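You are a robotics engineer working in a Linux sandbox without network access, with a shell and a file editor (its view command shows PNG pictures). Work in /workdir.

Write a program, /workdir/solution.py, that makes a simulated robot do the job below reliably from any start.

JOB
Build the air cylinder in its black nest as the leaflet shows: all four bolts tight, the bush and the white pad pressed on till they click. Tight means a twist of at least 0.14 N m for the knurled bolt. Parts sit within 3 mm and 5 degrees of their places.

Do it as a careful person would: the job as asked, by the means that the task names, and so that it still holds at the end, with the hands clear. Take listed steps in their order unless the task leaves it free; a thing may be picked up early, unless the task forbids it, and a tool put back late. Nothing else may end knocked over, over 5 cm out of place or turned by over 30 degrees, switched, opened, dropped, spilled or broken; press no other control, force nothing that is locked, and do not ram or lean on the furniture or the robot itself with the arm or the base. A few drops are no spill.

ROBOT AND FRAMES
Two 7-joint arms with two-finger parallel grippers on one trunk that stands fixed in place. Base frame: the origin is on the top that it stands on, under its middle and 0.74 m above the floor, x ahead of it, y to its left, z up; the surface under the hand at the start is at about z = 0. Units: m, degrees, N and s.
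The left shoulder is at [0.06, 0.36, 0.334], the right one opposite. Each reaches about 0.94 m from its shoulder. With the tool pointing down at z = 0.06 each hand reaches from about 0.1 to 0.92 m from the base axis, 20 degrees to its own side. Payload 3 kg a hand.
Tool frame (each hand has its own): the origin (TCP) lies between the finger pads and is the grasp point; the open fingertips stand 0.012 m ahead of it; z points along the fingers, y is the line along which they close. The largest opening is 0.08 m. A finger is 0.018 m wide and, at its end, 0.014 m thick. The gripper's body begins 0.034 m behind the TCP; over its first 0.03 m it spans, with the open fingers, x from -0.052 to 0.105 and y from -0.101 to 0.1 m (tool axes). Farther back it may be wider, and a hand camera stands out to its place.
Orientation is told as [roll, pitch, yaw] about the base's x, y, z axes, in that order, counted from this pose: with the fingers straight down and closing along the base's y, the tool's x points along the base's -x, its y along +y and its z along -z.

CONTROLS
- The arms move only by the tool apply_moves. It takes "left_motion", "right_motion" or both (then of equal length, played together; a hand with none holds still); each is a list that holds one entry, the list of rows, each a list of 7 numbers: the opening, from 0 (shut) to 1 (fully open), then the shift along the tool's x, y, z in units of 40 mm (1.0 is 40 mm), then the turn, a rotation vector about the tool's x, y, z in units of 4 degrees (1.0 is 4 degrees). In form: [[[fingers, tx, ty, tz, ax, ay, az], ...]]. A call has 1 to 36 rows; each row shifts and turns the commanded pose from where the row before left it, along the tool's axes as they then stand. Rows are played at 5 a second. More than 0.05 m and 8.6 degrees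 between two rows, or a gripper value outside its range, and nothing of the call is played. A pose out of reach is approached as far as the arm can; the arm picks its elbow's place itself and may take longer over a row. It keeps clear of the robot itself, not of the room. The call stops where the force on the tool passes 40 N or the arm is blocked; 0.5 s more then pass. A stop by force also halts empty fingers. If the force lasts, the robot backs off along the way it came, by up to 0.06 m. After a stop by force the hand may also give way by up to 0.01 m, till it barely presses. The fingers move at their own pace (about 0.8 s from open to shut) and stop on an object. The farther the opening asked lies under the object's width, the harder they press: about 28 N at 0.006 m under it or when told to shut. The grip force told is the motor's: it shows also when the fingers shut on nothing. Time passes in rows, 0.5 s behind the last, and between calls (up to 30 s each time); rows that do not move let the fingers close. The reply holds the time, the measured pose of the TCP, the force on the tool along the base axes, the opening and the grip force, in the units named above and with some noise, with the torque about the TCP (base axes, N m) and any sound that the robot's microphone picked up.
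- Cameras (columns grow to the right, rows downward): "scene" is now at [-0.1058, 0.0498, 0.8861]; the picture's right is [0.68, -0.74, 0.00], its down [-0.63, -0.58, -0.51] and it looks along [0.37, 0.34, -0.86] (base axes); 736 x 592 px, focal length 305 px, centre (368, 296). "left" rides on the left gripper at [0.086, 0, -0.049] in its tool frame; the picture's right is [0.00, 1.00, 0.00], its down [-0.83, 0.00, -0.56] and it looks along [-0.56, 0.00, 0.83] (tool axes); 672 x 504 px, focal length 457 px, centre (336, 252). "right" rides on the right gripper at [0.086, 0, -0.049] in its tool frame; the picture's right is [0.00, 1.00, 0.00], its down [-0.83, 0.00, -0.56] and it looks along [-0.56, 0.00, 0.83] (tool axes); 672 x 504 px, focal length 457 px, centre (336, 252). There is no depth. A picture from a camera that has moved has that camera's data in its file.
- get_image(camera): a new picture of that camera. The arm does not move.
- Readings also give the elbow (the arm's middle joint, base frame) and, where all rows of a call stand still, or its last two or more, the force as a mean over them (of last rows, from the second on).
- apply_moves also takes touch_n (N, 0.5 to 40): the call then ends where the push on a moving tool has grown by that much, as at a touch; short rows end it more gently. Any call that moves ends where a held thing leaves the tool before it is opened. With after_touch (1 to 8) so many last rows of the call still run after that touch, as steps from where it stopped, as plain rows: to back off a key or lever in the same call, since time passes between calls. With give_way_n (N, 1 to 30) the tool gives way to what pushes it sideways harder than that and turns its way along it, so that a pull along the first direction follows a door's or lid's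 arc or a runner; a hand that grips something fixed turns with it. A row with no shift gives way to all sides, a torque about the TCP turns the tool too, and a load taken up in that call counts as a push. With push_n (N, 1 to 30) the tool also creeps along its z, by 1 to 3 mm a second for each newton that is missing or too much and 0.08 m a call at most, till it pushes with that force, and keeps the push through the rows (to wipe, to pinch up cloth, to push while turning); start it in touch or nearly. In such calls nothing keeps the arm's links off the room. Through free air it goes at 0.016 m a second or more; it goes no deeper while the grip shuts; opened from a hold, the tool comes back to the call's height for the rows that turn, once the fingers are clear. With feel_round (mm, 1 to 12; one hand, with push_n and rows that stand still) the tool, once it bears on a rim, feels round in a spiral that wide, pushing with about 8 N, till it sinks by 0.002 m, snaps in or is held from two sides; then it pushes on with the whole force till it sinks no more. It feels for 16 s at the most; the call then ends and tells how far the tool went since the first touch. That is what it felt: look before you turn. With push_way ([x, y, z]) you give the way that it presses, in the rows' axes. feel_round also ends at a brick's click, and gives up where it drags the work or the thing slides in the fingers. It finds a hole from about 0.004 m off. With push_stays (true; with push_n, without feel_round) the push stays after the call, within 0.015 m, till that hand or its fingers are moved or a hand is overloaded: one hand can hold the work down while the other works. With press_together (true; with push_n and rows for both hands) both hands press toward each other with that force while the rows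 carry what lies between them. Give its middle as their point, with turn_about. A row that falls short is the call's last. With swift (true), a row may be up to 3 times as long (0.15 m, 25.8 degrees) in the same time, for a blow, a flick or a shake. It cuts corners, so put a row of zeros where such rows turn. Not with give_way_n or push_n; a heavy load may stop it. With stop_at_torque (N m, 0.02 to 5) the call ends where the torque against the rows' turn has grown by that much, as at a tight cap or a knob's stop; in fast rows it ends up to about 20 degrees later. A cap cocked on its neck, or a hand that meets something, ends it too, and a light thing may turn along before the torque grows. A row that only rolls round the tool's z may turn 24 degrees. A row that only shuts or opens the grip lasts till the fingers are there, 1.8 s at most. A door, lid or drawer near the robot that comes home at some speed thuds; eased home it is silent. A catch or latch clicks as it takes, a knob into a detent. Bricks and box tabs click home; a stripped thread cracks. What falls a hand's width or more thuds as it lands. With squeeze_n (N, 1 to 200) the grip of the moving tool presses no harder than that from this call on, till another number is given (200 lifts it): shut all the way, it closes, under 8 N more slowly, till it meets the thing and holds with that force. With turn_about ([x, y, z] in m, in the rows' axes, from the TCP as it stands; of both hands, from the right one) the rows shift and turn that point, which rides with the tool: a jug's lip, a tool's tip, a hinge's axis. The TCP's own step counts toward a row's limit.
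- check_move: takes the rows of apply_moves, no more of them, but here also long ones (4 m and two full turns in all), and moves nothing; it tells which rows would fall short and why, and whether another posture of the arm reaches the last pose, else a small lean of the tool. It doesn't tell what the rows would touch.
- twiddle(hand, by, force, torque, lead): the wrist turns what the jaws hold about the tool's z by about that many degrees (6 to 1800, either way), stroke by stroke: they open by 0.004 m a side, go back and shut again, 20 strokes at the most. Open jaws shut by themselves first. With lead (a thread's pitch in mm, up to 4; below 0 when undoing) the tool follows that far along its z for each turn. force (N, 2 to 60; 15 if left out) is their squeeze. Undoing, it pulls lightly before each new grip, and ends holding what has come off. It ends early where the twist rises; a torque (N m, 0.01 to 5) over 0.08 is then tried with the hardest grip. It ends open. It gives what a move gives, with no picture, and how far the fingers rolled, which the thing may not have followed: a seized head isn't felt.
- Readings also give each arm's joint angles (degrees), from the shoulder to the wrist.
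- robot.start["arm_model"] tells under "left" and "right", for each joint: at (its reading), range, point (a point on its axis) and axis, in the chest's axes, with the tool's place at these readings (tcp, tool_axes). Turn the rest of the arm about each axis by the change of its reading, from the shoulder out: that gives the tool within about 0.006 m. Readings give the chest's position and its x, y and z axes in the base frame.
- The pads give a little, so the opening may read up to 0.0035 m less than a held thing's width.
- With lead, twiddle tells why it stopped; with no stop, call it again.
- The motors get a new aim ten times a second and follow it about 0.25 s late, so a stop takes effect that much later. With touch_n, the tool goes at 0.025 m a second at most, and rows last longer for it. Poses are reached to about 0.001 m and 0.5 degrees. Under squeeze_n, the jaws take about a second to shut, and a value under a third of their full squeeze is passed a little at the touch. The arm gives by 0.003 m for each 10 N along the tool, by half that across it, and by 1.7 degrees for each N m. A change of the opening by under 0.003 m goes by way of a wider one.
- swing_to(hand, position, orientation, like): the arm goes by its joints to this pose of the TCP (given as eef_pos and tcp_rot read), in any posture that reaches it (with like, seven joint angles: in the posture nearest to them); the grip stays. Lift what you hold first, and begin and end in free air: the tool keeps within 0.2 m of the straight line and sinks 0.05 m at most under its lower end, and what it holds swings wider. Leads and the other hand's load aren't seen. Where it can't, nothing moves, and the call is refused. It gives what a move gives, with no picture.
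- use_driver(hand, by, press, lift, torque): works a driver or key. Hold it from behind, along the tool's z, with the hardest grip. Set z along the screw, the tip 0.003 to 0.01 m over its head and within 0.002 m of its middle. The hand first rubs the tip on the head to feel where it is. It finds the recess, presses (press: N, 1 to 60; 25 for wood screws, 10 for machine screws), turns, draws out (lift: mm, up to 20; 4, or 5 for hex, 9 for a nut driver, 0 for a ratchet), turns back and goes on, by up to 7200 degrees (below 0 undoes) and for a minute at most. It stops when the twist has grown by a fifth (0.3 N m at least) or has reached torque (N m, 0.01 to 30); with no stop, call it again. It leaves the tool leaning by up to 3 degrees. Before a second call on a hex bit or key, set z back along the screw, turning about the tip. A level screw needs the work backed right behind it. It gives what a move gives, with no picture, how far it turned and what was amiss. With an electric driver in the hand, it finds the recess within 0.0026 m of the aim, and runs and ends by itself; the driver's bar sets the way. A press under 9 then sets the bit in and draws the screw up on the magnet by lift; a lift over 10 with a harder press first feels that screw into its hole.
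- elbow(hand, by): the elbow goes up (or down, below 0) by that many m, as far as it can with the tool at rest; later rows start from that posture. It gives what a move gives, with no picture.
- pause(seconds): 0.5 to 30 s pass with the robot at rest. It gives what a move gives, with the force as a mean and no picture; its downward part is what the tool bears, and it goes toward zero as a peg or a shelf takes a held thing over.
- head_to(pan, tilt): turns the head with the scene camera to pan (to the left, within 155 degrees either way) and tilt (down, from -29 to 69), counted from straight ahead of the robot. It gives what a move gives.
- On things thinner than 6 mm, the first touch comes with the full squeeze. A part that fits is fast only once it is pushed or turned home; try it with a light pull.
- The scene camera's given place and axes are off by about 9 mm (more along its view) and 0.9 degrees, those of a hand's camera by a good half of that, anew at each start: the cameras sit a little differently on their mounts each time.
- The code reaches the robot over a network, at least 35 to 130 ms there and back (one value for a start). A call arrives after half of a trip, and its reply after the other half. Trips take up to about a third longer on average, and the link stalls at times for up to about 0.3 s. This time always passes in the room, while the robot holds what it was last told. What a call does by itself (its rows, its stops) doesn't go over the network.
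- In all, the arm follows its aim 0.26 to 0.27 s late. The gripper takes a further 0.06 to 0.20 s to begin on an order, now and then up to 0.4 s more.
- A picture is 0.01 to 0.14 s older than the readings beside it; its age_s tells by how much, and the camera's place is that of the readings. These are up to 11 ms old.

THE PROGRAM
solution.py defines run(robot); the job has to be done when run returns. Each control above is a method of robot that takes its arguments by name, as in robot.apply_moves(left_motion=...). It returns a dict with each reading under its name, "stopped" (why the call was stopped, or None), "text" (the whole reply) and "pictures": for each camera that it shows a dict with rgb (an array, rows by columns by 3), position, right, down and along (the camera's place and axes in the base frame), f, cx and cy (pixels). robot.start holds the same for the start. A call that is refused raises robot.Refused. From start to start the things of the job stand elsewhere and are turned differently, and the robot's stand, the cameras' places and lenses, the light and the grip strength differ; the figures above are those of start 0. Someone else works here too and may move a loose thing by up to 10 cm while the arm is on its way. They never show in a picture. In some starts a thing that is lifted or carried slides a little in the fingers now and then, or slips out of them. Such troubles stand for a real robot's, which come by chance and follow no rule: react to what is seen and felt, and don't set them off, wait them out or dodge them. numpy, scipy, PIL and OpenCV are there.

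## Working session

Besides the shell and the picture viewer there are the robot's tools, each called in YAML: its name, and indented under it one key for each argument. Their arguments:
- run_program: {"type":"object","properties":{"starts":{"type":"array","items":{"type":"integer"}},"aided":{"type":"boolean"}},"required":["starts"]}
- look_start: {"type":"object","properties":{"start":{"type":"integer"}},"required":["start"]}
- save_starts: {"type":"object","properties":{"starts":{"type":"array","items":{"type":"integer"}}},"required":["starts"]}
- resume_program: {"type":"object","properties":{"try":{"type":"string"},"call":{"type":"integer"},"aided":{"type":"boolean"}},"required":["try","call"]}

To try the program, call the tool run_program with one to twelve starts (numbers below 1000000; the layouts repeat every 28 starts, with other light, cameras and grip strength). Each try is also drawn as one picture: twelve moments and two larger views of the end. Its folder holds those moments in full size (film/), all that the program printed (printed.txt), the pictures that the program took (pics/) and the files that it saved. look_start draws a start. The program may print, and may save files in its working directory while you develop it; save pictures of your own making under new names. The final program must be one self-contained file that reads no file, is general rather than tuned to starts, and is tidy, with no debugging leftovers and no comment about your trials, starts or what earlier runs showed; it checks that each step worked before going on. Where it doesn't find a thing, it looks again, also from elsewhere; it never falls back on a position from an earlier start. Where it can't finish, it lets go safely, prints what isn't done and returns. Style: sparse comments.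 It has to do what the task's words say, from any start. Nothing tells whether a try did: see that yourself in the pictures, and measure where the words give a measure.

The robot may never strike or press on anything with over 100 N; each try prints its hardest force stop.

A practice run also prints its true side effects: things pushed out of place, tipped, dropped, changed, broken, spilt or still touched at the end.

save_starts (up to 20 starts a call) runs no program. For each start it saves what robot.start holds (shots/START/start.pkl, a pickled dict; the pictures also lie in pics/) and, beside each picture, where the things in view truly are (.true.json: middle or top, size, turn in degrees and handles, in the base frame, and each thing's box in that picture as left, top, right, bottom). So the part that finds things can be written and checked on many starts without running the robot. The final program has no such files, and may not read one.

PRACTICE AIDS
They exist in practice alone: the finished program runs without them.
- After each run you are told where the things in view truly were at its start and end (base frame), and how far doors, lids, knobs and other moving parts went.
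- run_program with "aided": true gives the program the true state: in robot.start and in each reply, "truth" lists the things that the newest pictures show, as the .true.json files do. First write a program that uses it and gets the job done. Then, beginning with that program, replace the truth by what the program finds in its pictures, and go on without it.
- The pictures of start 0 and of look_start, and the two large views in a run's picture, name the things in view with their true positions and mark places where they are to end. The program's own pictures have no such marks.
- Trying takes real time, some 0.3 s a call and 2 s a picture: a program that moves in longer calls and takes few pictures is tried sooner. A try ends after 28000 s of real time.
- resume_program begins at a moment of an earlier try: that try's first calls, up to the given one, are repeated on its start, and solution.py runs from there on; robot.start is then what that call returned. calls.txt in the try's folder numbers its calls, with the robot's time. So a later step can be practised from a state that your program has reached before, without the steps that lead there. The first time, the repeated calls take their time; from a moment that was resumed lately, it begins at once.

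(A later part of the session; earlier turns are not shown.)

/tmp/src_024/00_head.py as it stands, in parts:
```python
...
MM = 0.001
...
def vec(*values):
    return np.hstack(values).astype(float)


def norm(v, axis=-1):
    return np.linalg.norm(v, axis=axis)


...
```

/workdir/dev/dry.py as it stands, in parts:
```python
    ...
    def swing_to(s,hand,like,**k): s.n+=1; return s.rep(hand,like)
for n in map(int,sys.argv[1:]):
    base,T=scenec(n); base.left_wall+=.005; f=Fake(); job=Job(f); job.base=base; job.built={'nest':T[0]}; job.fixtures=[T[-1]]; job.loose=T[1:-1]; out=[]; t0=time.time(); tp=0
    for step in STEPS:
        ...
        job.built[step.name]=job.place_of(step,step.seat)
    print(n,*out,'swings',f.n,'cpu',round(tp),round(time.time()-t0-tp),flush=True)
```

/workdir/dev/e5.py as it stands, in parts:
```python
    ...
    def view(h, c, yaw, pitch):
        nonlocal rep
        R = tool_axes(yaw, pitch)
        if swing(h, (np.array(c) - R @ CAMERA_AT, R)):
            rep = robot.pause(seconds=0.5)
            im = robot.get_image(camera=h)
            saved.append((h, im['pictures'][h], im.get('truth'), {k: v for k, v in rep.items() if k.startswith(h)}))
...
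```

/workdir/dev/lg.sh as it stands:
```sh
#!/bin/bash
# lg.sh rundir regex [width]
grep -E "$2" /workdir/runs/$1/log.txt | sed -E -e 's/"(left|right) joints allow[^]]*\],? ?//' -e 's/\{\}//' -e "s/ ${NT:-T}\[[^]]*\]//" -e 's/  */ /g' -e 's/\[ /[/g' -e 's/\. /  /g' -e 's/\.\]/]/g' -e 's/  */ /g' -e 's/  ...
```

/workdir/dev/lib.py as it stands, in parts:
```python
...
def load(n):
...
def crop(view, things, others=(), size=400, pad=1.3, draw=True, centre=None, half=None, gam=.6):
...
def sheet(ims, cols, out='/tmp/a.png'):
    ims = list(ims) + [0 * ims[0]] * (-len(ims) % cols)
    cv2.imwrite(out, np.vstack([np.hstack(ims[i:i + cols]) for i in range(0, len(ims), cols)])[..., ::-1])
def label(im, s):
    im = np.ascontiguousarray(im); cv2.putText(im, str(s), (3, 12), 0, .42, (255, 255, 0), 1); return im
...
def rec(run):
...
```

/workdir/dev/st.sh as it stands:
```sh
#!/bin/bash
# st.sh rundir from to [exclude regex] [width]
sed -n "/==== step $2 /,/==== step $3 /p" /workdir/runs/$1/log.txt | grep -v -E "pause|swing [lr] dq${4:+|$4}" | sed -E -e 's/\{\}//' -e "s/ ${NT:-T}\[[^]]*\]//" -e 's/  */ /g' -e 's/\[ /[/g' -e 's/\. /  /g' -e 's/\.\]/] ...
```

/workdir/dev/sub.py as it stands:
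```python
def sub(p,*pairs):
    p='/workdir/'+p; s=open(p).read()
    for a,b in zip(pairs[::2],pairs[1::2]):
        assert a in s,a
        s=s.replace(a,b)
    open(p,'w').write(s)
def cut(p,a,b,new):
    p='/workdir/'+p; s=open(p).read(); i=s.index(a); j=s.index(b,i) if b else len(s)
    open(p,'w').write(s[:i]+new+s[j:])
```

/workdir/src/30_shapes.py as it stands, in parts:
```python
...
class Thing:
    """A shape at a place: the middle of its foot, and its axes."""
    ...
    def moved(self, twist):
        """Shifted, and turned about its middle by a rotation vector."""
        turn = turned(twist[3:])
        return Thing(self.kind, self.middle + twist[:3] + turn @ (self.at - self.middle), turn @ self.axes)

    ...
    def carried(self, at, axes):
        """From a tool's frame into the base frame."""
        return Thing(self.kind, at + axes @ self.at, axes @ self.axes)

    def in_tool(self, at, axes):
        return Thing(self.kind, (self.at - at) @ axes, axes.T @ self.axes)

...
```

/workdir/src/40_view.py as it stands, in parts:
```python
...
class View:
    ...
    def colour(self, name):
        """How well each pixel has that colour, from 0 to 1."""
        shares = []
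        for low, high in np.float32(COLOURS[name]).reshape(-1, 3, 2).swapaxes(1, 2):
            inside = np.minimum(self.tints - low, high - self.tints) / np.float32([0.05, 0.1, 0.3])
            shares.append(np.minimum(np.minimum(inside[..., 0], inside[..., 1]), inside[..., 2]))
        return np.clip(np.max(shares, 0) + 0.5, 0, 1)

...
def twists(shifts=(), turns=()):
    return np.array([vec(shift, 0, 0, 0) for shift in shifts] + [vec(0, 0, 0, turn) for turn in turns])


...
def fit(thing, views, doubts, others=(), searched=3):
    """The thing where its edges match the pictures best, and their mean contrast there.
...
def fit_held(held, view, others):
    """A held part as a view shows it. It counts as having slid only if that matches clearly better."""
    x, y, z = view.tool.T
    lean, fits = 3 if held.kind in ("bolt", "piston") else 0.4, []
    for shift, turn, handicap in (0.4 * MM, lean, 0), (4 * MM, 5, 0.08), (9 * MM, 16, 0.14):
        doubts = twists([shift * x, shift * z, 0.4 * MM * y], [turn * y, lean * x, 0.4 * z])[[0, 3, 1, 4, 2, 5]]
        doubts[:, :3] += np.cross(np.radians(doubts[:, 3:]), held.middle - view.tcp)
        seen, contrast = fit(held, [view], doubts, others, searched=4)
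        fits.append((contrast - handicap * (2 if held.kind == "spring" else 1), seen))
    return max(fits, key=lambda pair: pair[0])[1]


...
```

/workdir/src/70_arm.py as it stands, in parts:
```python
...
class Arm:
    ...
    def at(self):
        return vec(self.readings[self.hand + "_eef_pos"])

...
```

View /tmp/a.png

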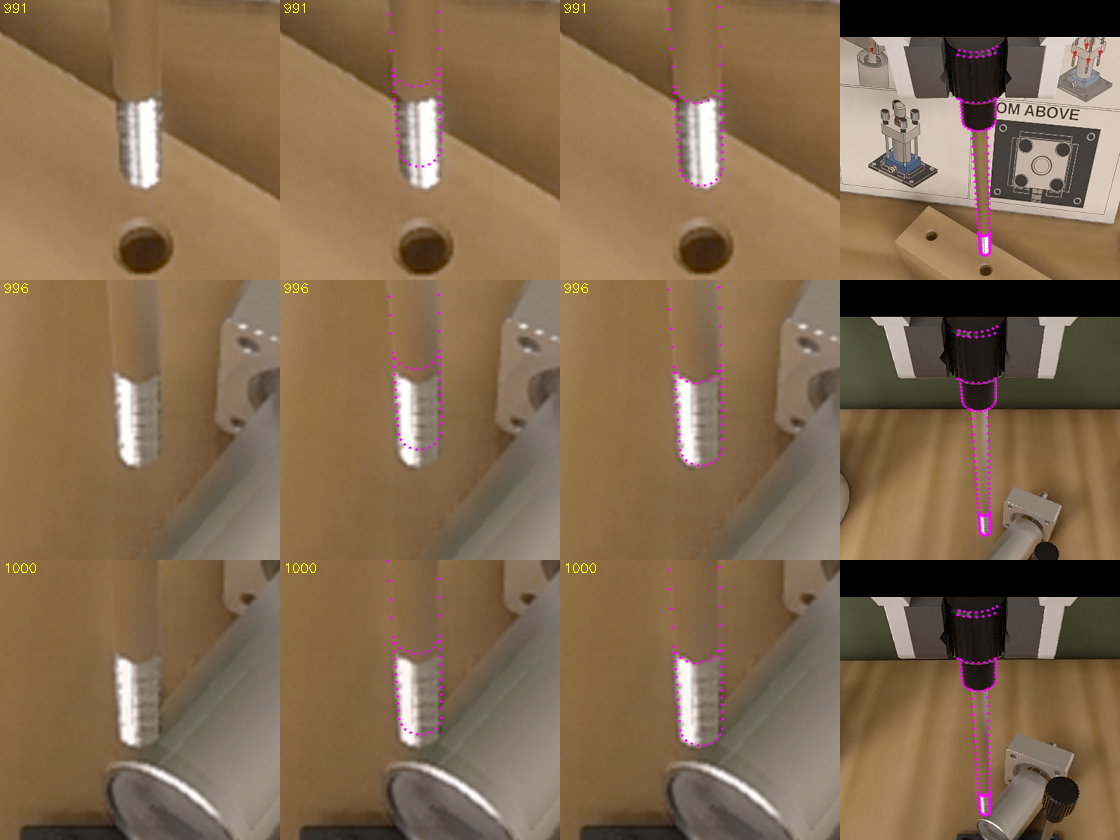

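```bash
cd /workdir; cat > /tmp/b.py <<'E'
exec(open('/workdir/dev/lib.py').read())
rng=np.random.default_rng(0); R={}
for run in ['024_start%d'%k for k in (166,160,147,148,152,153)]+['020_start112','020_start118','020_start121']:
    V,F,L=rec(run); seen=[]; G=[]
    for f in F:
        if f['caller']=='measure_held' and f['thing'].kind=='bolt' and f['ids'][0] not in seen:
            i=f['ids'][0]
            if not seen or i-seen[-1]>20: G.append([])
            seen.append(i); G[-1].append(f)
    for g in G:
        g=g[:3]; v0=V[g[0]['ids'][0]]; h=g[0]['thing'].in_tool(v0.tcp,v0.tool); out=[]
        for k in (1,5,7):
            X=[]
            for f in g:
                v=V[f['ids'][0]]; v.tones=cv2.morphologyEx(np.sqrt(np.float32(v.rgb)+10),cv2.MORPH_CLOSE,np.ones((k,1)))
                X.append(fit_held(h.carried(v.tcp,v.tool),v,f['others']).in_tool(v.tcp,v.tool).at[0]*1000-h.at[0]*1000)
            out.append(np.round(X,1)); R.setdefault(k,[]).append(np.ptp(X))
        if max(np.ptp(o) for o in out)>.7 or np.ptp(out)>1: print(run[-3:],g[0]['ids'],*out,flush=True)
print({k:(len(x),np.mean(x),np.max(x)) for k,x in R.items()})
E
python /tmp/b.py;  cat /tmp/d1.txt /tmp/d2.txt; pgrep -f dry.py
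```

```text
118 [503] [-1.3 -0.2 -0.2] [-1.4 -0.2 -0.2] [-1.4 -0.2 -0.2]
{1: (35, np.float64(0.17751536202500376), np.float64(1.1038958097605747)), 5: (35, np.float64(0.17465949297516484), np.float64(1.2096701978880446)), 7: (35, np.float64(0.16295440599432723), np.float64(1.1907811549417442))}
10 r:1/2 HOOK-cushion ring[60. -0.  0.]l1/2 l-6:6/3 r-18:1/1 r:0/0 l36:3/1 r18:1/1 r12:1/2 r:1/0 r:0/0 r:0/0 r:0/0 r:0/0 r:1/0 r:0/0 swings 138 cpu 124 10
13 r24:2/1 r-6:2/0 l24:1/1 r-18:1/1 HOOK-magnet ring[60. -0.  0.]l1/1 l-12:5/2 l48:3/2 r12:1/2 r6:1/1 r:0/0 r:0/0 r:0/0 r:0/0 r:0/0 r:1/0 swings 134 cpu 174 11
8078
8079
8081
8082
```

```bash
cd /workdir; cat > /tmp/b.py <<'E'
exec(open('/workdir/dev/lib.py').read())
rng=np.random.default_rng(0)
V,F,L=rec('024_start166')
for i in (991,996,1000):
    f=[g for g in F if g['ids']==[i] and g['caller']=='measure_held'][0]; v=V[i]
    if i==991: h=fit_held(f['thing'],v,f['others']).in_tool(v.tcp,v.tool); P=[h.moved(vec(rng.normal(0,.3*MM,3),rng.normal(0,.3,3))) for _ in range(6)]
    for k in (1,7):
        v.tones=cv2.morphologyEx(np.sqrt(np.float32(v.rgb)+10),cv2.MORPH_CLOSE,np.ones((k,1)))
        print(i,k,np.round([fit_held(p.carried(v.tcp,v.tool),v,f['others']).in_tool(v.tcp,v.tool).at[0]*1000 for p in P],1))
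E
python /tmp/b.py; python - <<'E'
exec(open('/workdir/dev/lib.py').read())
for r in (145,148,149,153,158,162,166):
    f=open(f'/workdir/runs/024_start{r}/rec.pkl','rb'); last=None
    while True:
        try: a=pickle.load(f)
        except Exception: break
        if a[0]=='search':
            t=Thing(*a[4]); s=f'{t.kind} {(t.middle*1000).round()} tilt {t.tilt:.0f}'
            if not last or last.kind!=t.kind or norm(last.middle-t.middle)>.004: print(r,a[2],s,'from',(Thing(*a[1]).middle*1000).round())
            last=t
E
```

```text
991 1 [3.5 3.6 3.4 3.5 3.5 3.4]
991 7 [3.5 3.6 3.4 3.5 3.5 3.4]
996 1 [3.5 3.6 3.5 3.6 3.6 3.4]
996 7 [3.5 3.6 3.4 3.6 3.6 3.4]
1000 1 [3.5 3.6 3.5 3.6 3.6 3.4]
1000 7 [3.4 3.5 3.4 3.5 3.5 3.4]
145 [101, 105, 110] rear head [244. 267.  12.] tilt 0 from [253. 285.  86.]
145 [193, 197, 201] cushion ring [341. 287.  37.] tilt 0 from [341. 287.  82.]
145 [289, 293, 297] barrel [282. 165.  19.] tilt 90 from [312. 231. 112.]
145 [447, 451, 455, 459, 463, 468] piston [329.  95.  11.] tilt 96 from [336. 245. 197.]
145 [489, 493, 497] piston [325.  64.  11.] tilt 96 from [311.  -3.  11.]
145 [500, 503, 508] pad [299.  49.  11.] tilt 0 from [307.  97.  10.]
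145 [527, 531, 535] piston [325.  68.  11.] tilt 96 from [336. 123.  11.]
145 [554, 558, 562] piston [325.  63.  11.] tilt 96 from [336. 127.  11.]
145 [581, 585, 589] piston [326.  72.  11.] tilt 96 from [336. 122.  11.]
145 [609, 613, 617] piston [321.  96.  11.] tilt 96 from [316. 131.  11.]
148 [157, 168, 172] cushion ring [141. 498.   5.] tilt 0 from [218. 434.   5.]
149 [100, 104, 108] rear head [280.  26.  12.] tilt 0 from [280.  25. 168.]
149 [210, 214, 219] barrel [199. 296.  35.] tilt 0 from [200. 297. 204.]
149 [282, 294, 298] piston [205. 349.  56.] tilt 0 from [210. 346. 187.]
149 [422, 425, 429] spring [240. 456.  20.] tilt 0 from [240. 457. 176.]
149 [489, 502, 507] front head [ 87. 222.  11.] tilt 0 from [ 89. 225.  11.]
153 [136, 140, 144] cushion ring [331. 266.  29.] tilt 9 from [330. 265.  27.]
158 [127, 131] cushion ring [ 82. 635.  13.] tilt 90 from [160. 475.  73.]
158 [166, 177, 183] barrel [240. 442.  19.] tilt 90 from [199. 425.  94.]
158 [280, 295] piston [184. 462.  11.] tilt 96 from [160. 475. 101.]
158 [392, 396, 400] piston [181. 456.  11.] tilt 96 from [213. 461.  11.]
162 [91, 95, 100] rear head [409. 386.  29.] tilt 90 from [386. 453. 104.]
166 [209, 213, 219] barrel [413. 418.  35.] tilt 0 from [414. 419. 105.]
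166 [431, 435, 439] bush [454.  18.  12.] tilt 90 from [458.  26. 173.]
166 [470, 476, 480, 483, 487, 492] bush [460.   5.  10.] tilt 71 from [503. -69.  12.]
166 [562, 566, 570] bush [457.  -3.  10.] tilt 71 from [458.   4.  10.]
166 [635, 639, 643] bush [460.  -7.  10.] tilt 71 from [487. -54.  10.]
166 [939, 943, 947] bolt [413. 120.  67.] tilt 0 from [410. 119. 137.]
166 [1250, 1254, 1258] wiper ring [329. 212.  37.] tilt 0 from [329. 214. 126.]
166 [1305, 1309, 1313] pad [329. 211.  56.] tilt 10 from [329. 212. 143.]
```

```bash
cd /workdir; cat > /tmp/b.py <<'E'
exec(open('/workdir/dev/lib.py').read())
def fh(held, view, others, s0):
    x, y, z = view.tool.T; lean=2.6; fits=[]
    for shift, turn, handicap in (s0 * MM, lean, 0), (4 * MM, 5, 0.08), (9 * MM, 16, 0.14):
        doubts = twists([shift * x, shift * z, 0.4 * MM * y], [turn * y, lean * x, 0.4 * z])[[0, 3, 1, 4, 2, 5]]
        doubts[:, :3] += np.cross(np.radians(doubts[:, 3:]), held.middle - view.tcp)
        seen, contrast = fit(held, [view], doubts, others, searched=4); fits.append((contrast - handicap, seen))
    return max(fits, key=lambda pair: pair[0])[1]
rng=np.random.default_rng(0); R={}
for run in ['024_start%d'%k for k in (166,147,152)]+['020_start118']:
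    V,F,L=rec(run); seen=[]; G=[]
    for f in F:
        if f['caller']=='measure_held' and f['thing'].kind=='bolt' and f['ids'][0] not in seen:
            i=f['ids'][0]
            if not seen or i-seen[-1]>20: G.append([])
            seen.append(i); G[-1].append(f)
    for g in G:
        for f in g[1:3]:
            v=V[f['ids'][0]]; h=fit_held(f['thing'],v,f['others']); p=h.moved(vec(v.tool@(rng.normal(0,.7*MM,3)*(1,.2,1)),0,0,0))
            for k,s in ((1,.4),(1,1.3),(7,1.3)):
                v.tones=cv2.morphologyEx(np.sqrt(np.float32(v.rgb)+10),cv2.MORPH_CLOSE,np.ones((k,1)))
                R.setdefault((k,s),[]).append(norm((fh(p,v,f['others'],s).at-h.at)[:2])*1000)
for k,x in R.items(): print(k,np.sort(x).round(1)[-10:],np.median(x))
E
python /tmp/b.py; cat /tmp/d1.txt /tmp/d2.txt
```

```text
(1, 0.4) [0.2 0.2 0.2 0.2 0.2 0.3 0.3 0.5 4.6 4.9] 0.11704405546648047
(1, 1.3) [0.1 0.1 0.1 0.1 0.1 0.1 0.2 0.2 0.2 0.3] 0.0751462568310663
(7, 1.3) [0.1 0.1 0.1 0.1 0.1 0.2 0.2 0.3 0.3 0.4] 0.08123598498286805
10 r:1/2 HOOK-cushion ring[60. -0.  0.]l1/2 l-6:6/3 r-18:1/1 r:0/0 l36:3/1 r18:1/1 r12:1/2 r:1/0 r:0/0 r:0/0 r:0/0 r:0/0 r:1/0 r:0/0 swings 138 cpu 124 10
13 r24:2/1 r-6:2/0 l24:1/1 r-18:1/1 HOOK-magnet ring[60. -0.  0.]l1/1 l-12:5/2 l48:3/2 r12:1/2 r6:1/1 r:0/0 r:0/0 r:0/0 r:0/0 r:0/0 r:1/0 swings 134 cpu 174 11
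```

```bash
cd /workdir; pkill -f dry.py; cat > /tmp/a.py <<'E'
exec(open('/workdir/dev/sub.py').read())
sub('src/40_view.py','''    lean, fits = 3 if held.kind in ("bolt", "piston") else 0.4, []
    for shift, turn, handicap in (0.4 * MM, lean, 0),''','''    slack, lean = {"bolt": (1.3, 2.6), "piston": (0.4, 1.2)}.get(held.kind, (0.4, 0.4))
    fits = []
    for shift, turn, handicap in (slack * MM, lean, 0),''')
sub('dev/dry.py',"out=[]; t0","out=Out(); print('\\n',n,end=' '); t0","    print(n,*out,'swings'","    print('swings'","for n in map","class Out:\n    def append(s,x): print(x,end=' ',flush=True)\nfor n in map",",flush=True)\n-",",flush=True)\n-") if 0 else None
sub('dev/dry.py',"out=[]; t0","out=Out(); print(n,end=' '); t0","    print(n,*out,'swings'","    print('swings'","for n in map","class Out:\n    def append(s,x): print(x,end=' ',flush=True)\nfor n in map")
E
python /tmp/a.py; (timeout 400 python dev/dry.py 11 12 > /tmp/d1.txt 2>&1 &  timeout 400 python dev/dry.py 14 16 > /tmp/d2.txt 2>&1; wait) ; cat /tmp/d1.txt; echo; cat /tmp/d2.txt
```

```text
11 l18:4/2 HOOK-cushion ring[ 56.38 -20.52   0.  ]r0/1 r-6:4/1 l42:7/2 l30:1/1 l18:1/2 r:0/1 l30:2/2 r:0/0 r-6:1/1 r:0/1 r:0/0 r-6:1/1 r-24:4/1 r:0/0 swings 153 cpu 86 4
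12 l-12:4/3 HOOK-cushion ring[17.36 98.48  0.  ]l1/1 [cush l36:4/2] r:1/0 r12:1/1 r-12:1/1 r-18:2/1 l-30:3/2 r-12:1/3 r6:1/1 r:0/0 r:0/0 r:0/0 r:0/0 r:1/0 r:1/0 swings 156 cpu 85 8

14 [pist l:0/0] l30A:6/3 rA:6/0 r:0/0 r:1/0 HOOK-magnet ring[56.38 20.52  0.  ]l1/1 r-18:2/1 r12:1/1 r-12:1/3 r:1/0 r:0/0 r:0/0 r:0/0 r:0/0 r:0/0 r12:1/1 swings 96 cpu 110 2
16 l12:2/2 l:5/4 r-30:3/1 r:0/0 HOOK-magnet ring[100.  -0.   0.]l1/2 l36:4/1 r-12:1/1 r30:2/2 r:0/0 r:0/0 r:0/0 r:0/0 r:0/0 l30:3/1 r:0/0 swings 169 cpu 118 7
```

```bash
cd /workdir; for r in runs/02[0-4]_*; do grep -H -B4 "left the fingers" $r/log.txt | grep -v -E "err|fit" | sed -E 's/^runs.0.._start//; s/.log.txt//; s/ F\[.*\] w/ w/; s/q\[[^]]*\]//; s/  */ /g' | cut -c1-230; done; grep -c "slid" runs/02[0-4]_*/log.txt | grep -v ":0"; grep -h -o "'heard[^}]*" runs/024*/log.txt | sed -E 's/[0-9.]+/N/g' | sort | uniq -c | sort -rn | head -12
```

```text
145- 211 274s apply r 'touch_n': 4.0 o38 d[ 0. 0. 17.] r[0. 0. 0.] -> [339.8 286.5 50.5] [ -0.1 0. -157.5] w38.0 
145- 212 275s apply r o0 d[0. 0. 0.] r[0. 0. 0.] -> [339.7 286.5 50.4] [ -0.1 0. -157.5] w24.1 
145- 213 277s apply r o0 d[ 0. 0. -70.] r[0. 0. 0.] -> [340.7 286. 118.4] [ -0.1 0. -157.5] w0.0 
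145:!! TROUBLE in take the cushion ring has left the fingers
166- 201 265s apply l 'touch_n': 4.0 o50 d[-7.1 0. 33.3] r[0. 0. 0.] -> [414.8 418.8 61.3] [-0.1 11.9 15.1] w49.8 
166- 202 267s apply l o0 d[0. 0. 0.] r[0. 0. 0.] -> [414.8 418.8 61.4] [-0.1 11.8 15.1] w37.6 
166- 203 270s apply l o0 d[ 14.6 0. -68.5] r[0. 0. 0.] -> [414.7 419.4 131.8] [-0.1 11.7 15.1] w0.2 stopped in row 7 (left hand): the held thing left the tool; the commanded pose is now the measured one 
166:!! TROUBLE in take the barrel has left the fingers
--
166->> put bush stance bush right rise 79 [328.8 214.2 125.2] [ 0. 0. 22.5] cost 0.3 held [ 0. 0. 14.6]
166- 426 568s swing r dq 1 -> [456.2 24.4 188.1] [ -7.1 -2.4 103.8] w0.1 stopped (right hand): the held thing left the tool; the commanded pose is now the measured one {'heard': 'thud'}
166:!! TROUBLE in put the bush has left the fingers
--
166- 931 1267s apply r 'touch_n': 4.0 o30 d[ 0. 0. 26.] r[0. 0. 0.] -> [410.7 118.9 125.7] [-0.1 -0.1 52.5] w29.9 
166- 932 1268s apply r o0 d[0. 0. 0.] r[0. 0. 0.] -> [410.8 118.8 125.8] [-0.1 -0.1 52.5] w17.1 
166- 933 1270s apply r o0 d[ 0. 0. -70.] r[0. 0. 0.] -> [410.5 119.3 195.6] [-0.1 -0.1 52.5] w0.1 stopped in row 8 (right hand): the held thing left the tool; the commanded pose is now the measured one 
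166:!! TROUBLE in take the bolt has left the fingers
runs/024_start166/log.txt:1
     10 'heard': 'snap'
      6 'heard': 'thud'
      3 'heard': 'pop'
```

```bash
cd /workdir; grep -B3 -h "'pop'" runs/024*/log.txt | grep -E "pop|>>" | cut -c1-160; cat > /tmp/b.py <<'E'
exec(open('/workdir/dev/lib.py').read())
ims=[]
for r,i in ((145,293),(145,463),(158,295),(166,487),(162,95),(166,1254)):
    V,F,L=rec(f'024_start{r}'); v=V[i]
    m=np.stack([v.colour('light'),1-v.colour('wood'),v.colour('dark')],-1)
    ims+=[cv2.resize(x[::-1,::-1],(448,336),interpolation=cv2.INTER_AREA) for x in (v.rgb,np.uint8(m*255))]
sheet(ims,4)
E
python /tmp/b.py
```

```text
  931 1827s apply r 'push_n': 15.0, 'push_way': [-0.2, 0.0, 0.98] o0 d[0. 0. 0.] r[0. 0. 0.] -> [332.9 209.  164.5] [ -0.3  11.1 104.7] F[-0.9 -4.1 13.6] T[6. 9
  841 1770s apply r 'push_n': 18.0, 'push_way': [0.01, 0.0, 1.0] o0 d[0. 0. 0.] r[0. 0. 0.] -> [330.1 263.8 150.7] [-0.3 -0.7 90. ] F[-3.3 -4.  18.3] T[-4. 13. 
  871 1824s apply r 'touch_n': 6.0 o0 d[-0.1 -0.  10.4] r[0. 0. 0.] -> [329.9 263.7 157.7] [ 0.1  0.3 89.5] F[ 0.6 -0.4  0.1] T[-5.  0.  0.] w19.1 q[ 63  34   4
```

View /tmp/a.png

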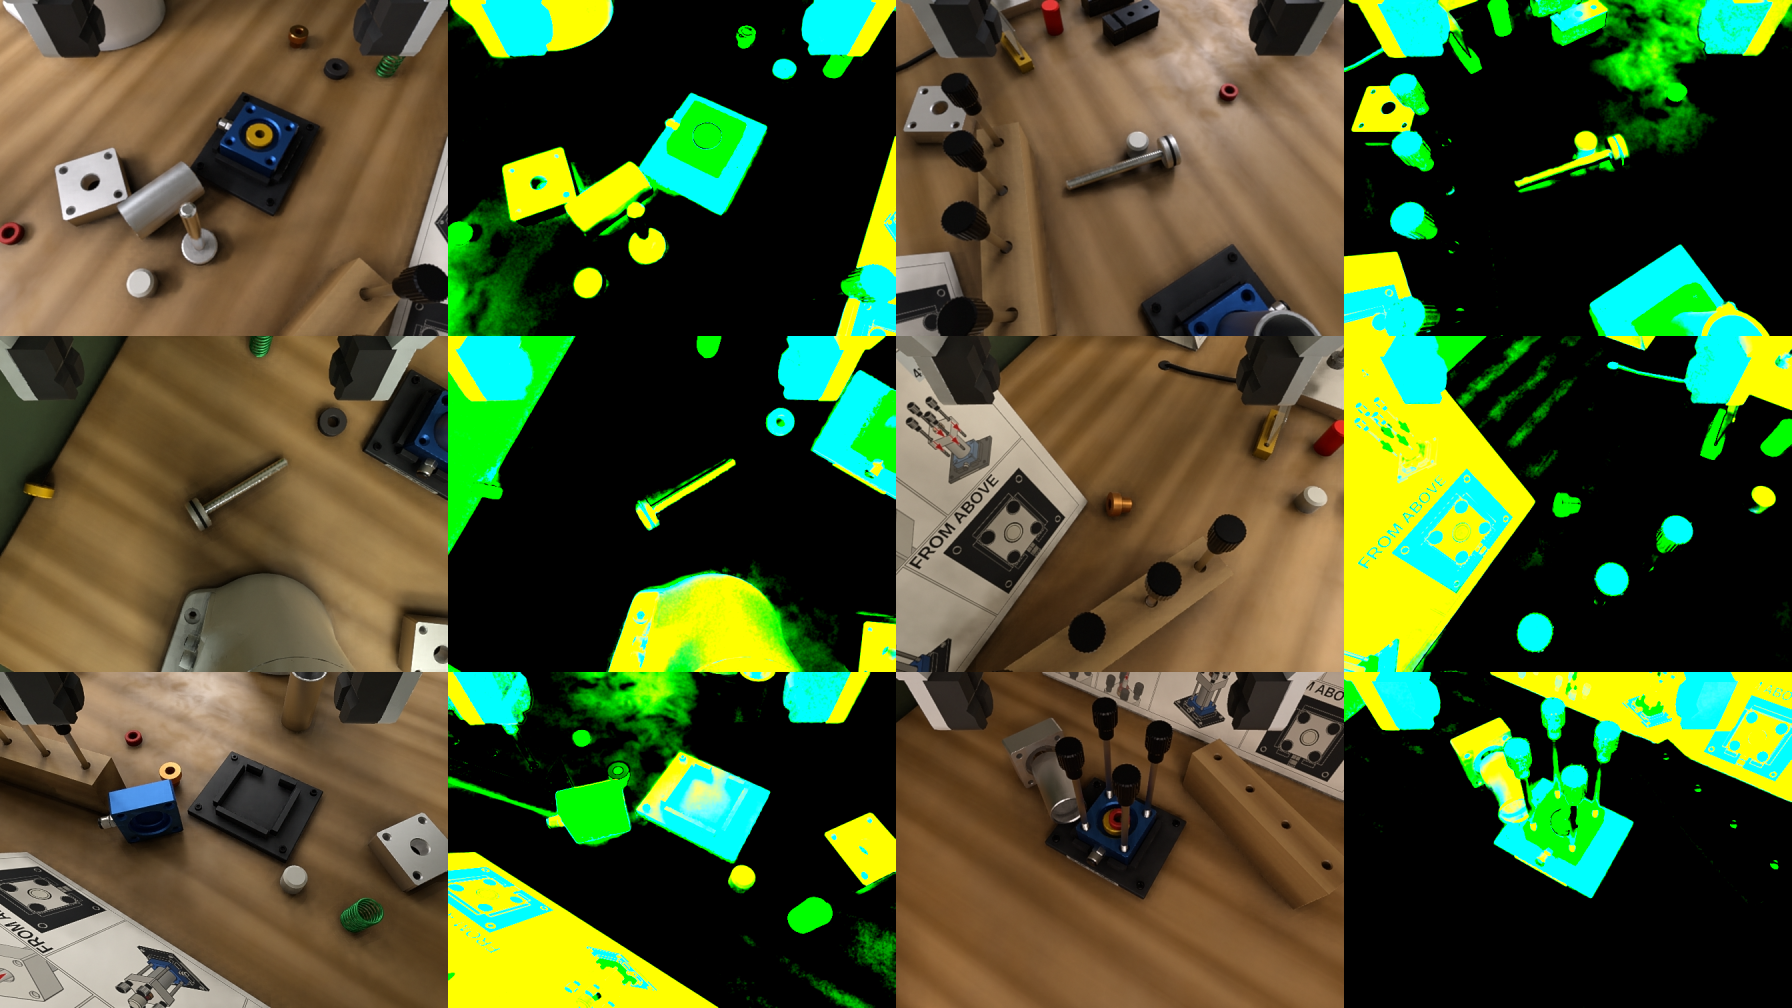

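```bash
cd /workdir; for r in runs/02[0-4]_*; do awk -v r=$r '/^>> /{s=$2" "$3" "$4} /heard/{l=$0; sub(/^ */,"",l); split(l,a," "); u=l; sub(/.*-> /,"",u); sub(/\] \[.*F/,"] F",u); sub(/ T\[.*heard/,"",u); print substr(r,6), s, a[1],a[5],a[6], u}' $r/log.txt; done | sed -E 's/  */ /g; s/\[ /[/g' | grep -v thud | cut -c1-130; dev/st.sh 024_start152 13 14 "err|fit meas" 170 | tail -14; dev/st.sh 024_start160 13 14 "err|fit meas" 170 | tail -14
```

```text
020_start112 put bush stance 381 'touch_n': 6 [333. 466.4 126.4] F[-0.9 0.2 0.5] w23.0 q[-21 -10 0 164 0 44 0] stopped in row 14 (
020_start112 tighten bolt 1 594 'by': 360, [350.2 488. 149.4] F[-1.2 1.6 1. ] w16.8 q[-17 -18 -8 171 -4 28 -36] it has come off it
020_start118 put bush stance 463 'touch_n': 6 [331.6 365.3 126.5] F[-0.1 0. 0.5] w22.8 q[62 63 8 50 11 73 -111] stopped in row 14 
020_start118 tighten bolt 1 654 'by': 160, [353. 386.5 146.2] F[0. 0.9 0. ] w17.1 q[69 66 -2 40 2 73 43] it has come off its threa
020_start121 put bush stance 382 'touch_n': 6 [331.3 266.7 125.1] F[0.2 0.3 1.2] w22.8 q[67 38 -1 96 0 47 44] stopped in row 14 (r
020_start121 tighten bolt 1 558 'by': 160, [351.9 286.7 147.9] F[-0.2 0.9 0.3] w17.1 q[71 40 -7 88 6 52 58] it has come off its th
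022_start112 tighten bolt 2 638 'turn_about': [0.0, [312.7 444.4 144.3] F[1. -1.9 1.2]': 'pop'}
024_start147 press bush 399 'touch_n': 4.0 [330.1 468.7 136.8] F[0.3 0. -0.7]': 'snap'}
024_start147 put pad stance 993 'touch_n': 6.0 [333.6 466.1 156.6] F[-0.5 0.3 1. ]': 'snap'}
024_start148 put bush stance 527 'touch_n': 6.0 [332.5 216.8 125.7] F[0.4 -0.7 0.7]': 'snap'}
024_start148 press pad 931 'push_n': 15.0, [332.9 209. 164.5] F[-0.9 -4.1 13.6]': 'pop'}
024_start152 put bush stance 439 'touch_n': 6.0 [330.4 266.7 126.8] F[-1.3 -0.3 -0.1]': 'snap'}
024_start152 put pad stance 841 'push_n': 18.0, [330.1 263.8 150.7] F[-3.3 -4. 18.3]': 'pop'}
024_start152 put pad stance 842 o29 d[0. [330.2 263.8 150.7] F[0. 0.1 0.5]': 'snap'}
024_start153 put bush stance 498 'touch_n': 6.0 [331.4 266.8 127.2] F[-0.3 -1.3 -0.3]': 'snap'}
024_start153 put wiper ring 871 'touch_n': 6.0 [329.9 263.7 157.7] F[0.6 -0.4 0.1]': 'pop'}
024_start153 put wiper ring 874 'push_n': 10.0, [329.7 264.7 135.2] F[0.5 0. 0.4]': 'snap'}
024_start153 put pad stance 910 'push_n': 10.0, [330. 265.6 153.5] F[0.5 -0.4 0.7]': 'snap'}
024_start160 press bush 389 'touch_n': 4.0 [329.1 468. 136.2] F[0.4 -0.1 0.3]': 'snap'}
024_start160 put pad stance 854 'push_n': 10.0, [331.5 464.7 156.4] F[-0.5 0. 1.1]': 'snap'}
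fit locate [832] piston [329.8 263.8 32] yaw 0.0 moved [-0.6 -2.4 0] c 0.25 TRUE [330 265 82] z[0.026, 0.138] yaw 80.0 tilt 0
 833 apply r o0 d[3.3 0.6 0] -> [330.5 263.6 203.1] [-0.4 -0.4 89.9] F[0.1 -0.1 -0.9] w20.8 
 834 apply r touch_n: 5.0 o0 d[0.2 0.1 30.1] -> [328.6 263.6 173.3] [-0.2 -0.3 90] F[-0.8 -0.1 0] w20.8 
fit locate [836] piston [329.2 261.9 32] yaw 0.0 moved [-0.7 -1.9 0] c 0.17 TRUE [330 265 82] z[0.026, 0.138] yaw 80.0 tilt 0
 837 apply r o0 d[-0.2 0 0] -> [328.6 263.5 173.1] [-0.2 -0.3 90] F[-0.2 -0.2 0.4] w20.8 
 838 apply r touch_n: 5.0 o0 d[0 0 4.2] -> [328.6 263.4 169] [-0.3 -0.3 90] F[0.4 0 0.8] w20.8 
 839 apply r touch_n: 6.0 o0 d[0.2 0.1 21.2] -> [329.9 262.9 151.1] [-0.2 -0.3 90] F[-0.1 0.5 -0.3] w20.8 TOUCH 
 840 apply r push_n: 10.0 o0 -> [329.9 263.1 151.1] [-0.3 -0.5 90] F[-0.1 -2.9 8.9] w20.8 
 841 apply r push_n: 18.0 o0 -> [330.1 263.8 150.7] [-0.3 -0.7 90] F[-3.3 -4 18.3] w20.8 {heard: pop}
 842 apply r o29 -> [330.2 263.8 150.7] [-0.3 -0.7 90] F[0 0.1 0.5] w29.1 {heard: snap}
 843 apply r o29 d[-0.4 -0.2 -52.3] -> [330 262.4 192.2] [-0.3 -0.7 90] F[0.6 -0.3 -0.3] w29.1 
 844 apply r o80 -> [330.1 262.4 192.1] [-0.3 -0.7 90] F[-0.2 0.4 0] w79.9 
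fit locate [846] pad [330 263.1 132] yaw 0.0 moved [0.2 -0.7 0] c 0.57 TRUE [330 265 141] z[0.13, 0.151] yaw -46.0 tilt 0
END real 4362.187560796738
 845 apply l o0 d[1.3 0.1 0.3] -> [329.7 464.1 204] [0 11.6 7.4] F[-0.4 0.7 -0.1] w20.6 
 846 apply l touch_n: 5.0 o0 d[-5.7 0 27.6] -> [329.4 464.3 176.7] [0 11.7 7.5] F[-0.2 -1 -0.8] w20.6 
fit locate [848] piston [325.4 464.2 32] yaw 0.0 moved [-2.4 -0.2 0] c 0.22 TRUE [330 465 88] z[0.032, 0.144] yaw 40.0 tilt 0
 849 apply l o0 d[-0.1 0 0] -> [329.5 464.3 176.9] [0 11.6 7.5] F[-0.1 1.2 -0.2] w20.6 
 850 apply l touch_n: 5.0 o0 d[-0.8 0 4] -> [329.6 464.5 172.3] [0 11.6 7.5] F[1 -1.1 0.3] w20.6 
 851 apply l touch_n: 6.0 o0 d[-4.3 0 20.8] -> [330.6 464.6 165.5] [0 11.6 7.5] F[0 0.3 0.6] w20.6 TOUCH 
 854 apply l push_n: 10.0, feel_round: 3.0 o0 -> [331.5 464.7 156.4] [0 11.8 7.4] F[-0.5 0 1.1] w20.6 stopped in row 5 (left hand): it sank and bears again, or is held fr
 855 apply l touch_n: 6.0 o0 d[-1.1 0 5.3] -> [331.8 464.9 156.4] [0 11.8 7.4] F[-0.5 -0.3 0.3] w20.6 TOUCH 
 856 apply l push_n: 10.0 o0 -> [332.3 465.2 156.3] [0 11.9 7.4] F[-3.2 -1.2 9.4] w20.6 
 857 apply l o29 -> [332.2 465.1 156.3] [0 11.8 7.4] F[0.8 0 0.2] w28.6 
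 858 apply l o29 d[9.7 -0.1 -47] -> [331.7 464 201.9] [0 11.8 7.4] F[-0.1 0.3 -0.9] w28.6 
 859 apply l o80 -> [331.8 463.9 202] [0 11.8 7.4] F[-0.2 -1.9 -0.3] w79.5 
fit locate [861] pad [330.3 465.2 132] yaw 0.0 moved [2.4 0.8 0] c 0.50 TRUE [330 465 143] z[0.132, 0.153] yaw -51.0 tilt 0
END real 4254.773495912552
```

```bash
cd /workdir; ls runs/024_start148; cat runs/024_start148/printed.txt | tail -20 | cut -c1-900; dev/st.sh 024_start148 13 14 "err|fit meas" 170 | tail -16; dev/lg.sh 022_start112 "^ +(63[5-9]|64[0-2]) |heard" 220;  dev/lg.sh 024_start153 "^ +(86[5-9]|87[0-6]) " 160
```

```text
calls.txt
film
film.png
log.txt
pics
printed.txt
rec.pkl
solution.py
state0.pkl
state1.pkl
state10.pkl
state11.pkl
state12.pkl
state13.pkl
state2.pkl
state3.pkl
state4.pkl
state5.pkl
state6.pkl
state7.pkl
state8.pkl
state9.pkl
STEP FAILED cushion ring the cushion ring cannot be brought to its place
the left arm was stopped on its way
the bolt 1 does not get tight
the bolt 1 does not get tight
the bolt 1 does not get tight
the bolt 1 does not get tight
the bolt 1 does not get tight
the bolt 1 does not get tight
STEP FAILED bolt 4 the bolt 1 does not get tight
 923 apply r touch_n: 6.0 o0 d[-4.2 0.1 20.7] -> [330.3 217.6 159.6] [-0.3 11.4 104.8] F[0.1 -0.6 0.4] w21.0 TOUCH 
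 924 apply r push_n: 10.0 o0 -> [330.3 217.7 159] [-0.2 11.5 104.8] F[-2.1 -4.4 9.8] w21.0 
 925 apply r push_n: 18.0 o0 -> [330.5 217.8 153.9] [-0.2 11.4 104.8] F[-2.9 -6.2 16.9] w21.0 
 926 apply r o29 -> [330.3 217.2 154] [-0.3 11.4 104.7] F[0 0.2 -0.1] w28.9 
>> press pad
 927 apply r o29 d[6.1 -0.1 -30] -> [330.5 217.1 176.4] [-0.3 11.3 104.7] F[-0.3 -0.4 1.1] w28.9 
 928 apply r o0 -> [330.5 217.2 176] [-0.3 11.3 104.7] F[-0.4 -0.6 0.7] w0.1 
 929 apply r o0 d[8.3 0.5 4.7] -> [332.8 207.7 173] [-0.3 11.3 104.7] F[0.4 0.1 -0.2] w0.1 
 930 apply r touch_n: 4.0 o0 d[-4 0.1 19.6] -> [332.6 208.1 164.9] [-0.3 11.3 104.7] F[-0.6 -0.3 0.5] w0.1 TOUCH 
 931 apply r push_n: 15.0 o0 -> [332.9 209 164.5] [-0.3 11.1 104.7] F[-0.9 -4.1 13.6] w0.1 {heard: pop}
 932 apply r push_n: 25.0 o0 -> [333 210.2 164.6] [-0.4 10.8 104.8] F[-3.8 -6.8 24.9] w0.1 
 933 apply r push_n: 30.0 o0 -> [333.2 210.6 164.6] [-0.5 10.6 104.8] F[-2.4 -7.7 28.3] w0.1 
 934 apply r o0 d[7.9 -0.2 -38.9] -> [331.6 208.4 188.5] [-0.2 11.2 104.8] F[-0.8 -0.8 1.5] w0.1 
 935 apply r o80 -> [331.8 208.4 188.7] [-0.2 11.3 104.8] F[-0.1 0.2 -0.4] w80.0 
fit locate [937] pad [331.3 214 132] yaw -0.0 moved [0.5 -1.1 0] c 0.52 TRUE [331 215 140] z[0.13, 0.151] yaw -136.0 tilt 0
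END real 4286.965137481689
 636 980s apply l turn_about: [0.0, 0.0, 0.0], swift: 1.0, stop_at_torque: 0.12 o14 d[-0 0 0] -> [312.3 444 144.4] [-0.1 30 -5.6] F[2 -2.2 -0.4] w17.5 
 637 983s apply l turn_about: [0.0, 0.0, 0.0], swift: 1.0, stop_at_torque: 0.12 o14 d[-0 0 0] -> [312.5 444.3 144.4] [0 29.9 -5.2] F[2 -1.9 -0.1] w17.4 
 638 987s apply l turn_about: [0.0, 0.0, 0.0], swift: 1.0, stop_at_torque: 0.12 o14 d[-0 0 0] -> [312.7 444.4 144.3] [-0.2 30 -5.2] F[1 -1.9 1.2] w17.3 {heard: pop}
 639 990s apply l turn_about: [0.0, 0.0, 0.0], swift: 1.0, stop_at_torque: 0.12 o14 d[-0 0 0] -> [312.2 444.1 144.5] [0 30.3 -5.5] F[2.2 -1.1 0.2] w17.4 
 640 994s apply l turn_about: [0.0, 0.0, 0.0], swift: 1.0, stop_at_torque: 0.12 o14 d[-0 0 0] -> [312.5 443.9 144.1] [0.1 29.9 -5.3] F[1.7 -3.7 2.2] w17.5 
 641 998s apply l turn_about: [0.0, 0.0, 0.0], swift: 1.0, stop_at_torque: 0.12 o14 d[-0 0 0] -> [312 444.3 144.2] [0 29.8 -5.2] F[1.7 -2.5 -0.8] w17.4 
 865 1803s apply r o0 d[0.1 -0.4 0] -> [329.2 262.6 168.5] [0.2 0.7 90.1] F[0.2 0.2 -0.1] w19.1 
 866 1804s apply r touch_n: 5.0 o0 d[-0 -0 4] -> [330.3 261.9 163.5] [0.3 0.7 90.1] F[0.6 -0.1 -0.6] w19.1 
 867 1805s apply r touch_n: 6.0 o0 d[-0.2 -0 15.6] -> [330 261.6 158] [0.3 0.7 90.1] F[0.2 -0.7 1.3] w19.1 TOUCH 
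 870 1823s apply r push_n: 10.0, feel_round: 3.0 o0 d[0 0 0] -> [329.8 264.4 158.4] [0.1 0.1 89] F[-2.3 -3.1 8.7] w19.1 {the right tool went since the first tou
 871 1824s apply r touch_n: 6.0 o0 d[-0.1 -0 10.4] -> [329.9 263.7 157.7] [0.1 0.3 89.5] F[0.6 -0.4 0.1] w19.1 TOUCH {heard: pop}
 874 1830s apply r push_n: 10.0, feel_round: 3.0 o0 d[0 0 0] -> [329.7 264.7 135.2] [0.5 1 90] F[0.5 0 0.4] w19.1 stopped in row 5 (right hand): it sank and bea
 875 1831s apply r touch_n: 6.0 o0 d[0.1 0 -13] -> [329.8 264.5 147.9] [0.5 0.9 90] F[-1.2 -0.1 0.5] w19.1 
 876 1832s apply r o27 d[0 0 0] -> [329.8 264.5 147.8] [0.5 0.9 90] F[-0.1 0.3 0.4] w27.4 
```

```bash
cd /workdir; grep -h "fit put" runs/024*/log.txt | sed -E 's/  */ /g; s/yaw.*moved//; s/TRUE.*z\[/[/' | cut -c1-110; cat > /tmp/b.py <<'E'
exec(open('/workdir/dev/lib.py').read())
ims=[]
for r in (147,148,149,152,160,166):
    V,F,L=rec(f'024_start{r}')
    for f in F:
        if f['caller']=='put': t=f['thing']; ims.append(label(crop(V[f['ids'][0]],[t],f['others'],size=240,centre=vec(t.at[:2],.09),half=.03,draw=t.kind!='spring'),r))
sheet(ims,6)
import collections
S=collections.defaultdict(list)
for r in glob.glob('/workdir/runs/024*'):
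    s=None
    for l in open(r+'/log.txt'):
        if l.startswith('>>'): s=l.split(' stance')[0][3:].rstrip(' 1234\n'); k=0
        if l.startswith('fit locate') and s.startswith('put') and '166' not in r:
            k+=1; S[s,l.split('] ')[1].split(' [')[0],k].append(l.split(' c ')[1][2:4])
for k,v in S.items(): print(k,*v)
E
python /tmp/b.py
```

```text
fit put [283] magnet ring [329.9 466.1 46. ]  [-0.6 0.3 0. ] c 0.29 [0.046, 0.055] yaw -10.0 tilt 0
fit put [317] spring [329.7 467.3 55. ]  [-0.6 1.9 0. ] c 0.37 [0.055, 0.095] yaw 107.0 tilt 0
fit put [423] magnet ring [331.2 215.2 46. ]  [ 0.1 -0.3 0. ] c 0.46 [0.04, 0.049] yaw -173.0 tilt 0
fit put [465] spring [330.3 215. 55. ]  [-0.6 -0.2 0. ] c 0.57 [0.049, 0.089] yaw -146.0 tilt 0
fit put [389] magnet ring [328.7 263.9 46. ]  [-0.1 1.1 0. ] c 0.47 [0.046, 0.055] yaw -116.0 tilt 0
fit put [461] spring [329.3 266.1 55. ]  [-0. 1.2 0. ] c 0.52 [0.055, 0.095] yaw 47.0 tilt 0
fit put [309] magnet ring [330.2 266.4 46. ]  [0.9 3. 0. ] c 0.44 [0.04, 0.049] yaw -93.0 tilt 0
fit put [367] spring [332.1 265.7 55. ]  [0.9 0. 0. ] c 0.55 [0.049, 0.089] yaw -7.0 tilt 0
fit put [277] magnet ring [330.1 464.8 46. ]  [0.7 0.6 0. ] c 0.37 [0.046, 0.055] yaw -150.0 tilt 0
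fit put [311] spring [329.9 464.1 55. ]  [-0.2 -0.3 0. ] c 0.37 [0.055, 0.095] yaw 108.0 tilt 0
fit put [334] magnet ring [328.8 214.5 46. ]  [-0.6 -0.1 0. ] c 0.41 [0.046, 0.055] yaw 104.0 tilt 0
fit put [370] spring [328.7 214.4 55. ]  [-0.1 0.2 0. ] c 0.40 [0.055, 0.095] yaw 52.0 tilt 0
('put rear head', 'nest', 1) 39 20 20 34 36 35 34 37 29 41 33
('put rear head', 'nest', 2) 40 18 18 35 29 34 31 38 27 39 34
('put rear head', 'rear head', 3) 48 51 57 43 48 45 38 51 42
('put cushion ring', 'rear head', 1) 45 51 42 35 51 39
('put cushion ring', 'rear head', 2) 39 50 34 31 45 34
('put barrel', 'rear head', 1) 20 41 49 41 42 56 45 44 48
('put barrel', 'rear head', 2) 22 42 49 40 42 49 45 41 42
('put barrel', 'barrel', 3) 28 49 58 51 46 58 43 48 54
('put piston', 'barrel', 1) 41 50 41 51 42 48 42
('put piston', 'barrel', 2) 51 51 40 49 43 49 41
('put piston', 'piston', 3) 58 26 46 48 39 48 41
('put magnet ring', 'piston', 1) 29 26 25 49 39
('put magnet ring', 'piston', 2) 42 32 46 55 38
('put spring', 'piston', 1) 52 30 34 50 43
('put spring', 'piston', 2) 58 52 43 49 42
('put front head', 'barrel', 1) 52 55 52 40 47
('put front head', 'barrel', 2) 46 64 50 41 48
('put front head', 'front head', 3) 56 57 60 42 45
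('put bush', 'piston', 1) 24 25 42 41 43
('put bush', 'piston', 2) 29 28 40 46 43
('put bush', 'bush', 3) 45 46 36
('put bolt', 'front head', 1) 56 46 51 54 55 49 46 51 57 47 51 51 42 39 41 42 42 44 41 41
('put bolt', 'front head', 2) 55 48 48 45 54 48 44 47 59 42 49 49 43 39 40 38 46 44 42 40
('put bolt', 'bolt', 3) 50 48 48 51 49 49 50 49 51 41 51 50 41 43 40 42 44 39 45 42
('put wiper ring', 'piston', 1) 16 20 41 41
('put wiper ring', 'piston', 2) 16 17 46 39
('put wiper ring', 'wiper ring', 3) 38 40 34 32
('put pad', 'piston', 1) 25 31 41 38 39
('put pad', 'piston', 2) 17 57 22 39 00
('put pad', 'pad', 3) 57 50 42 44
```

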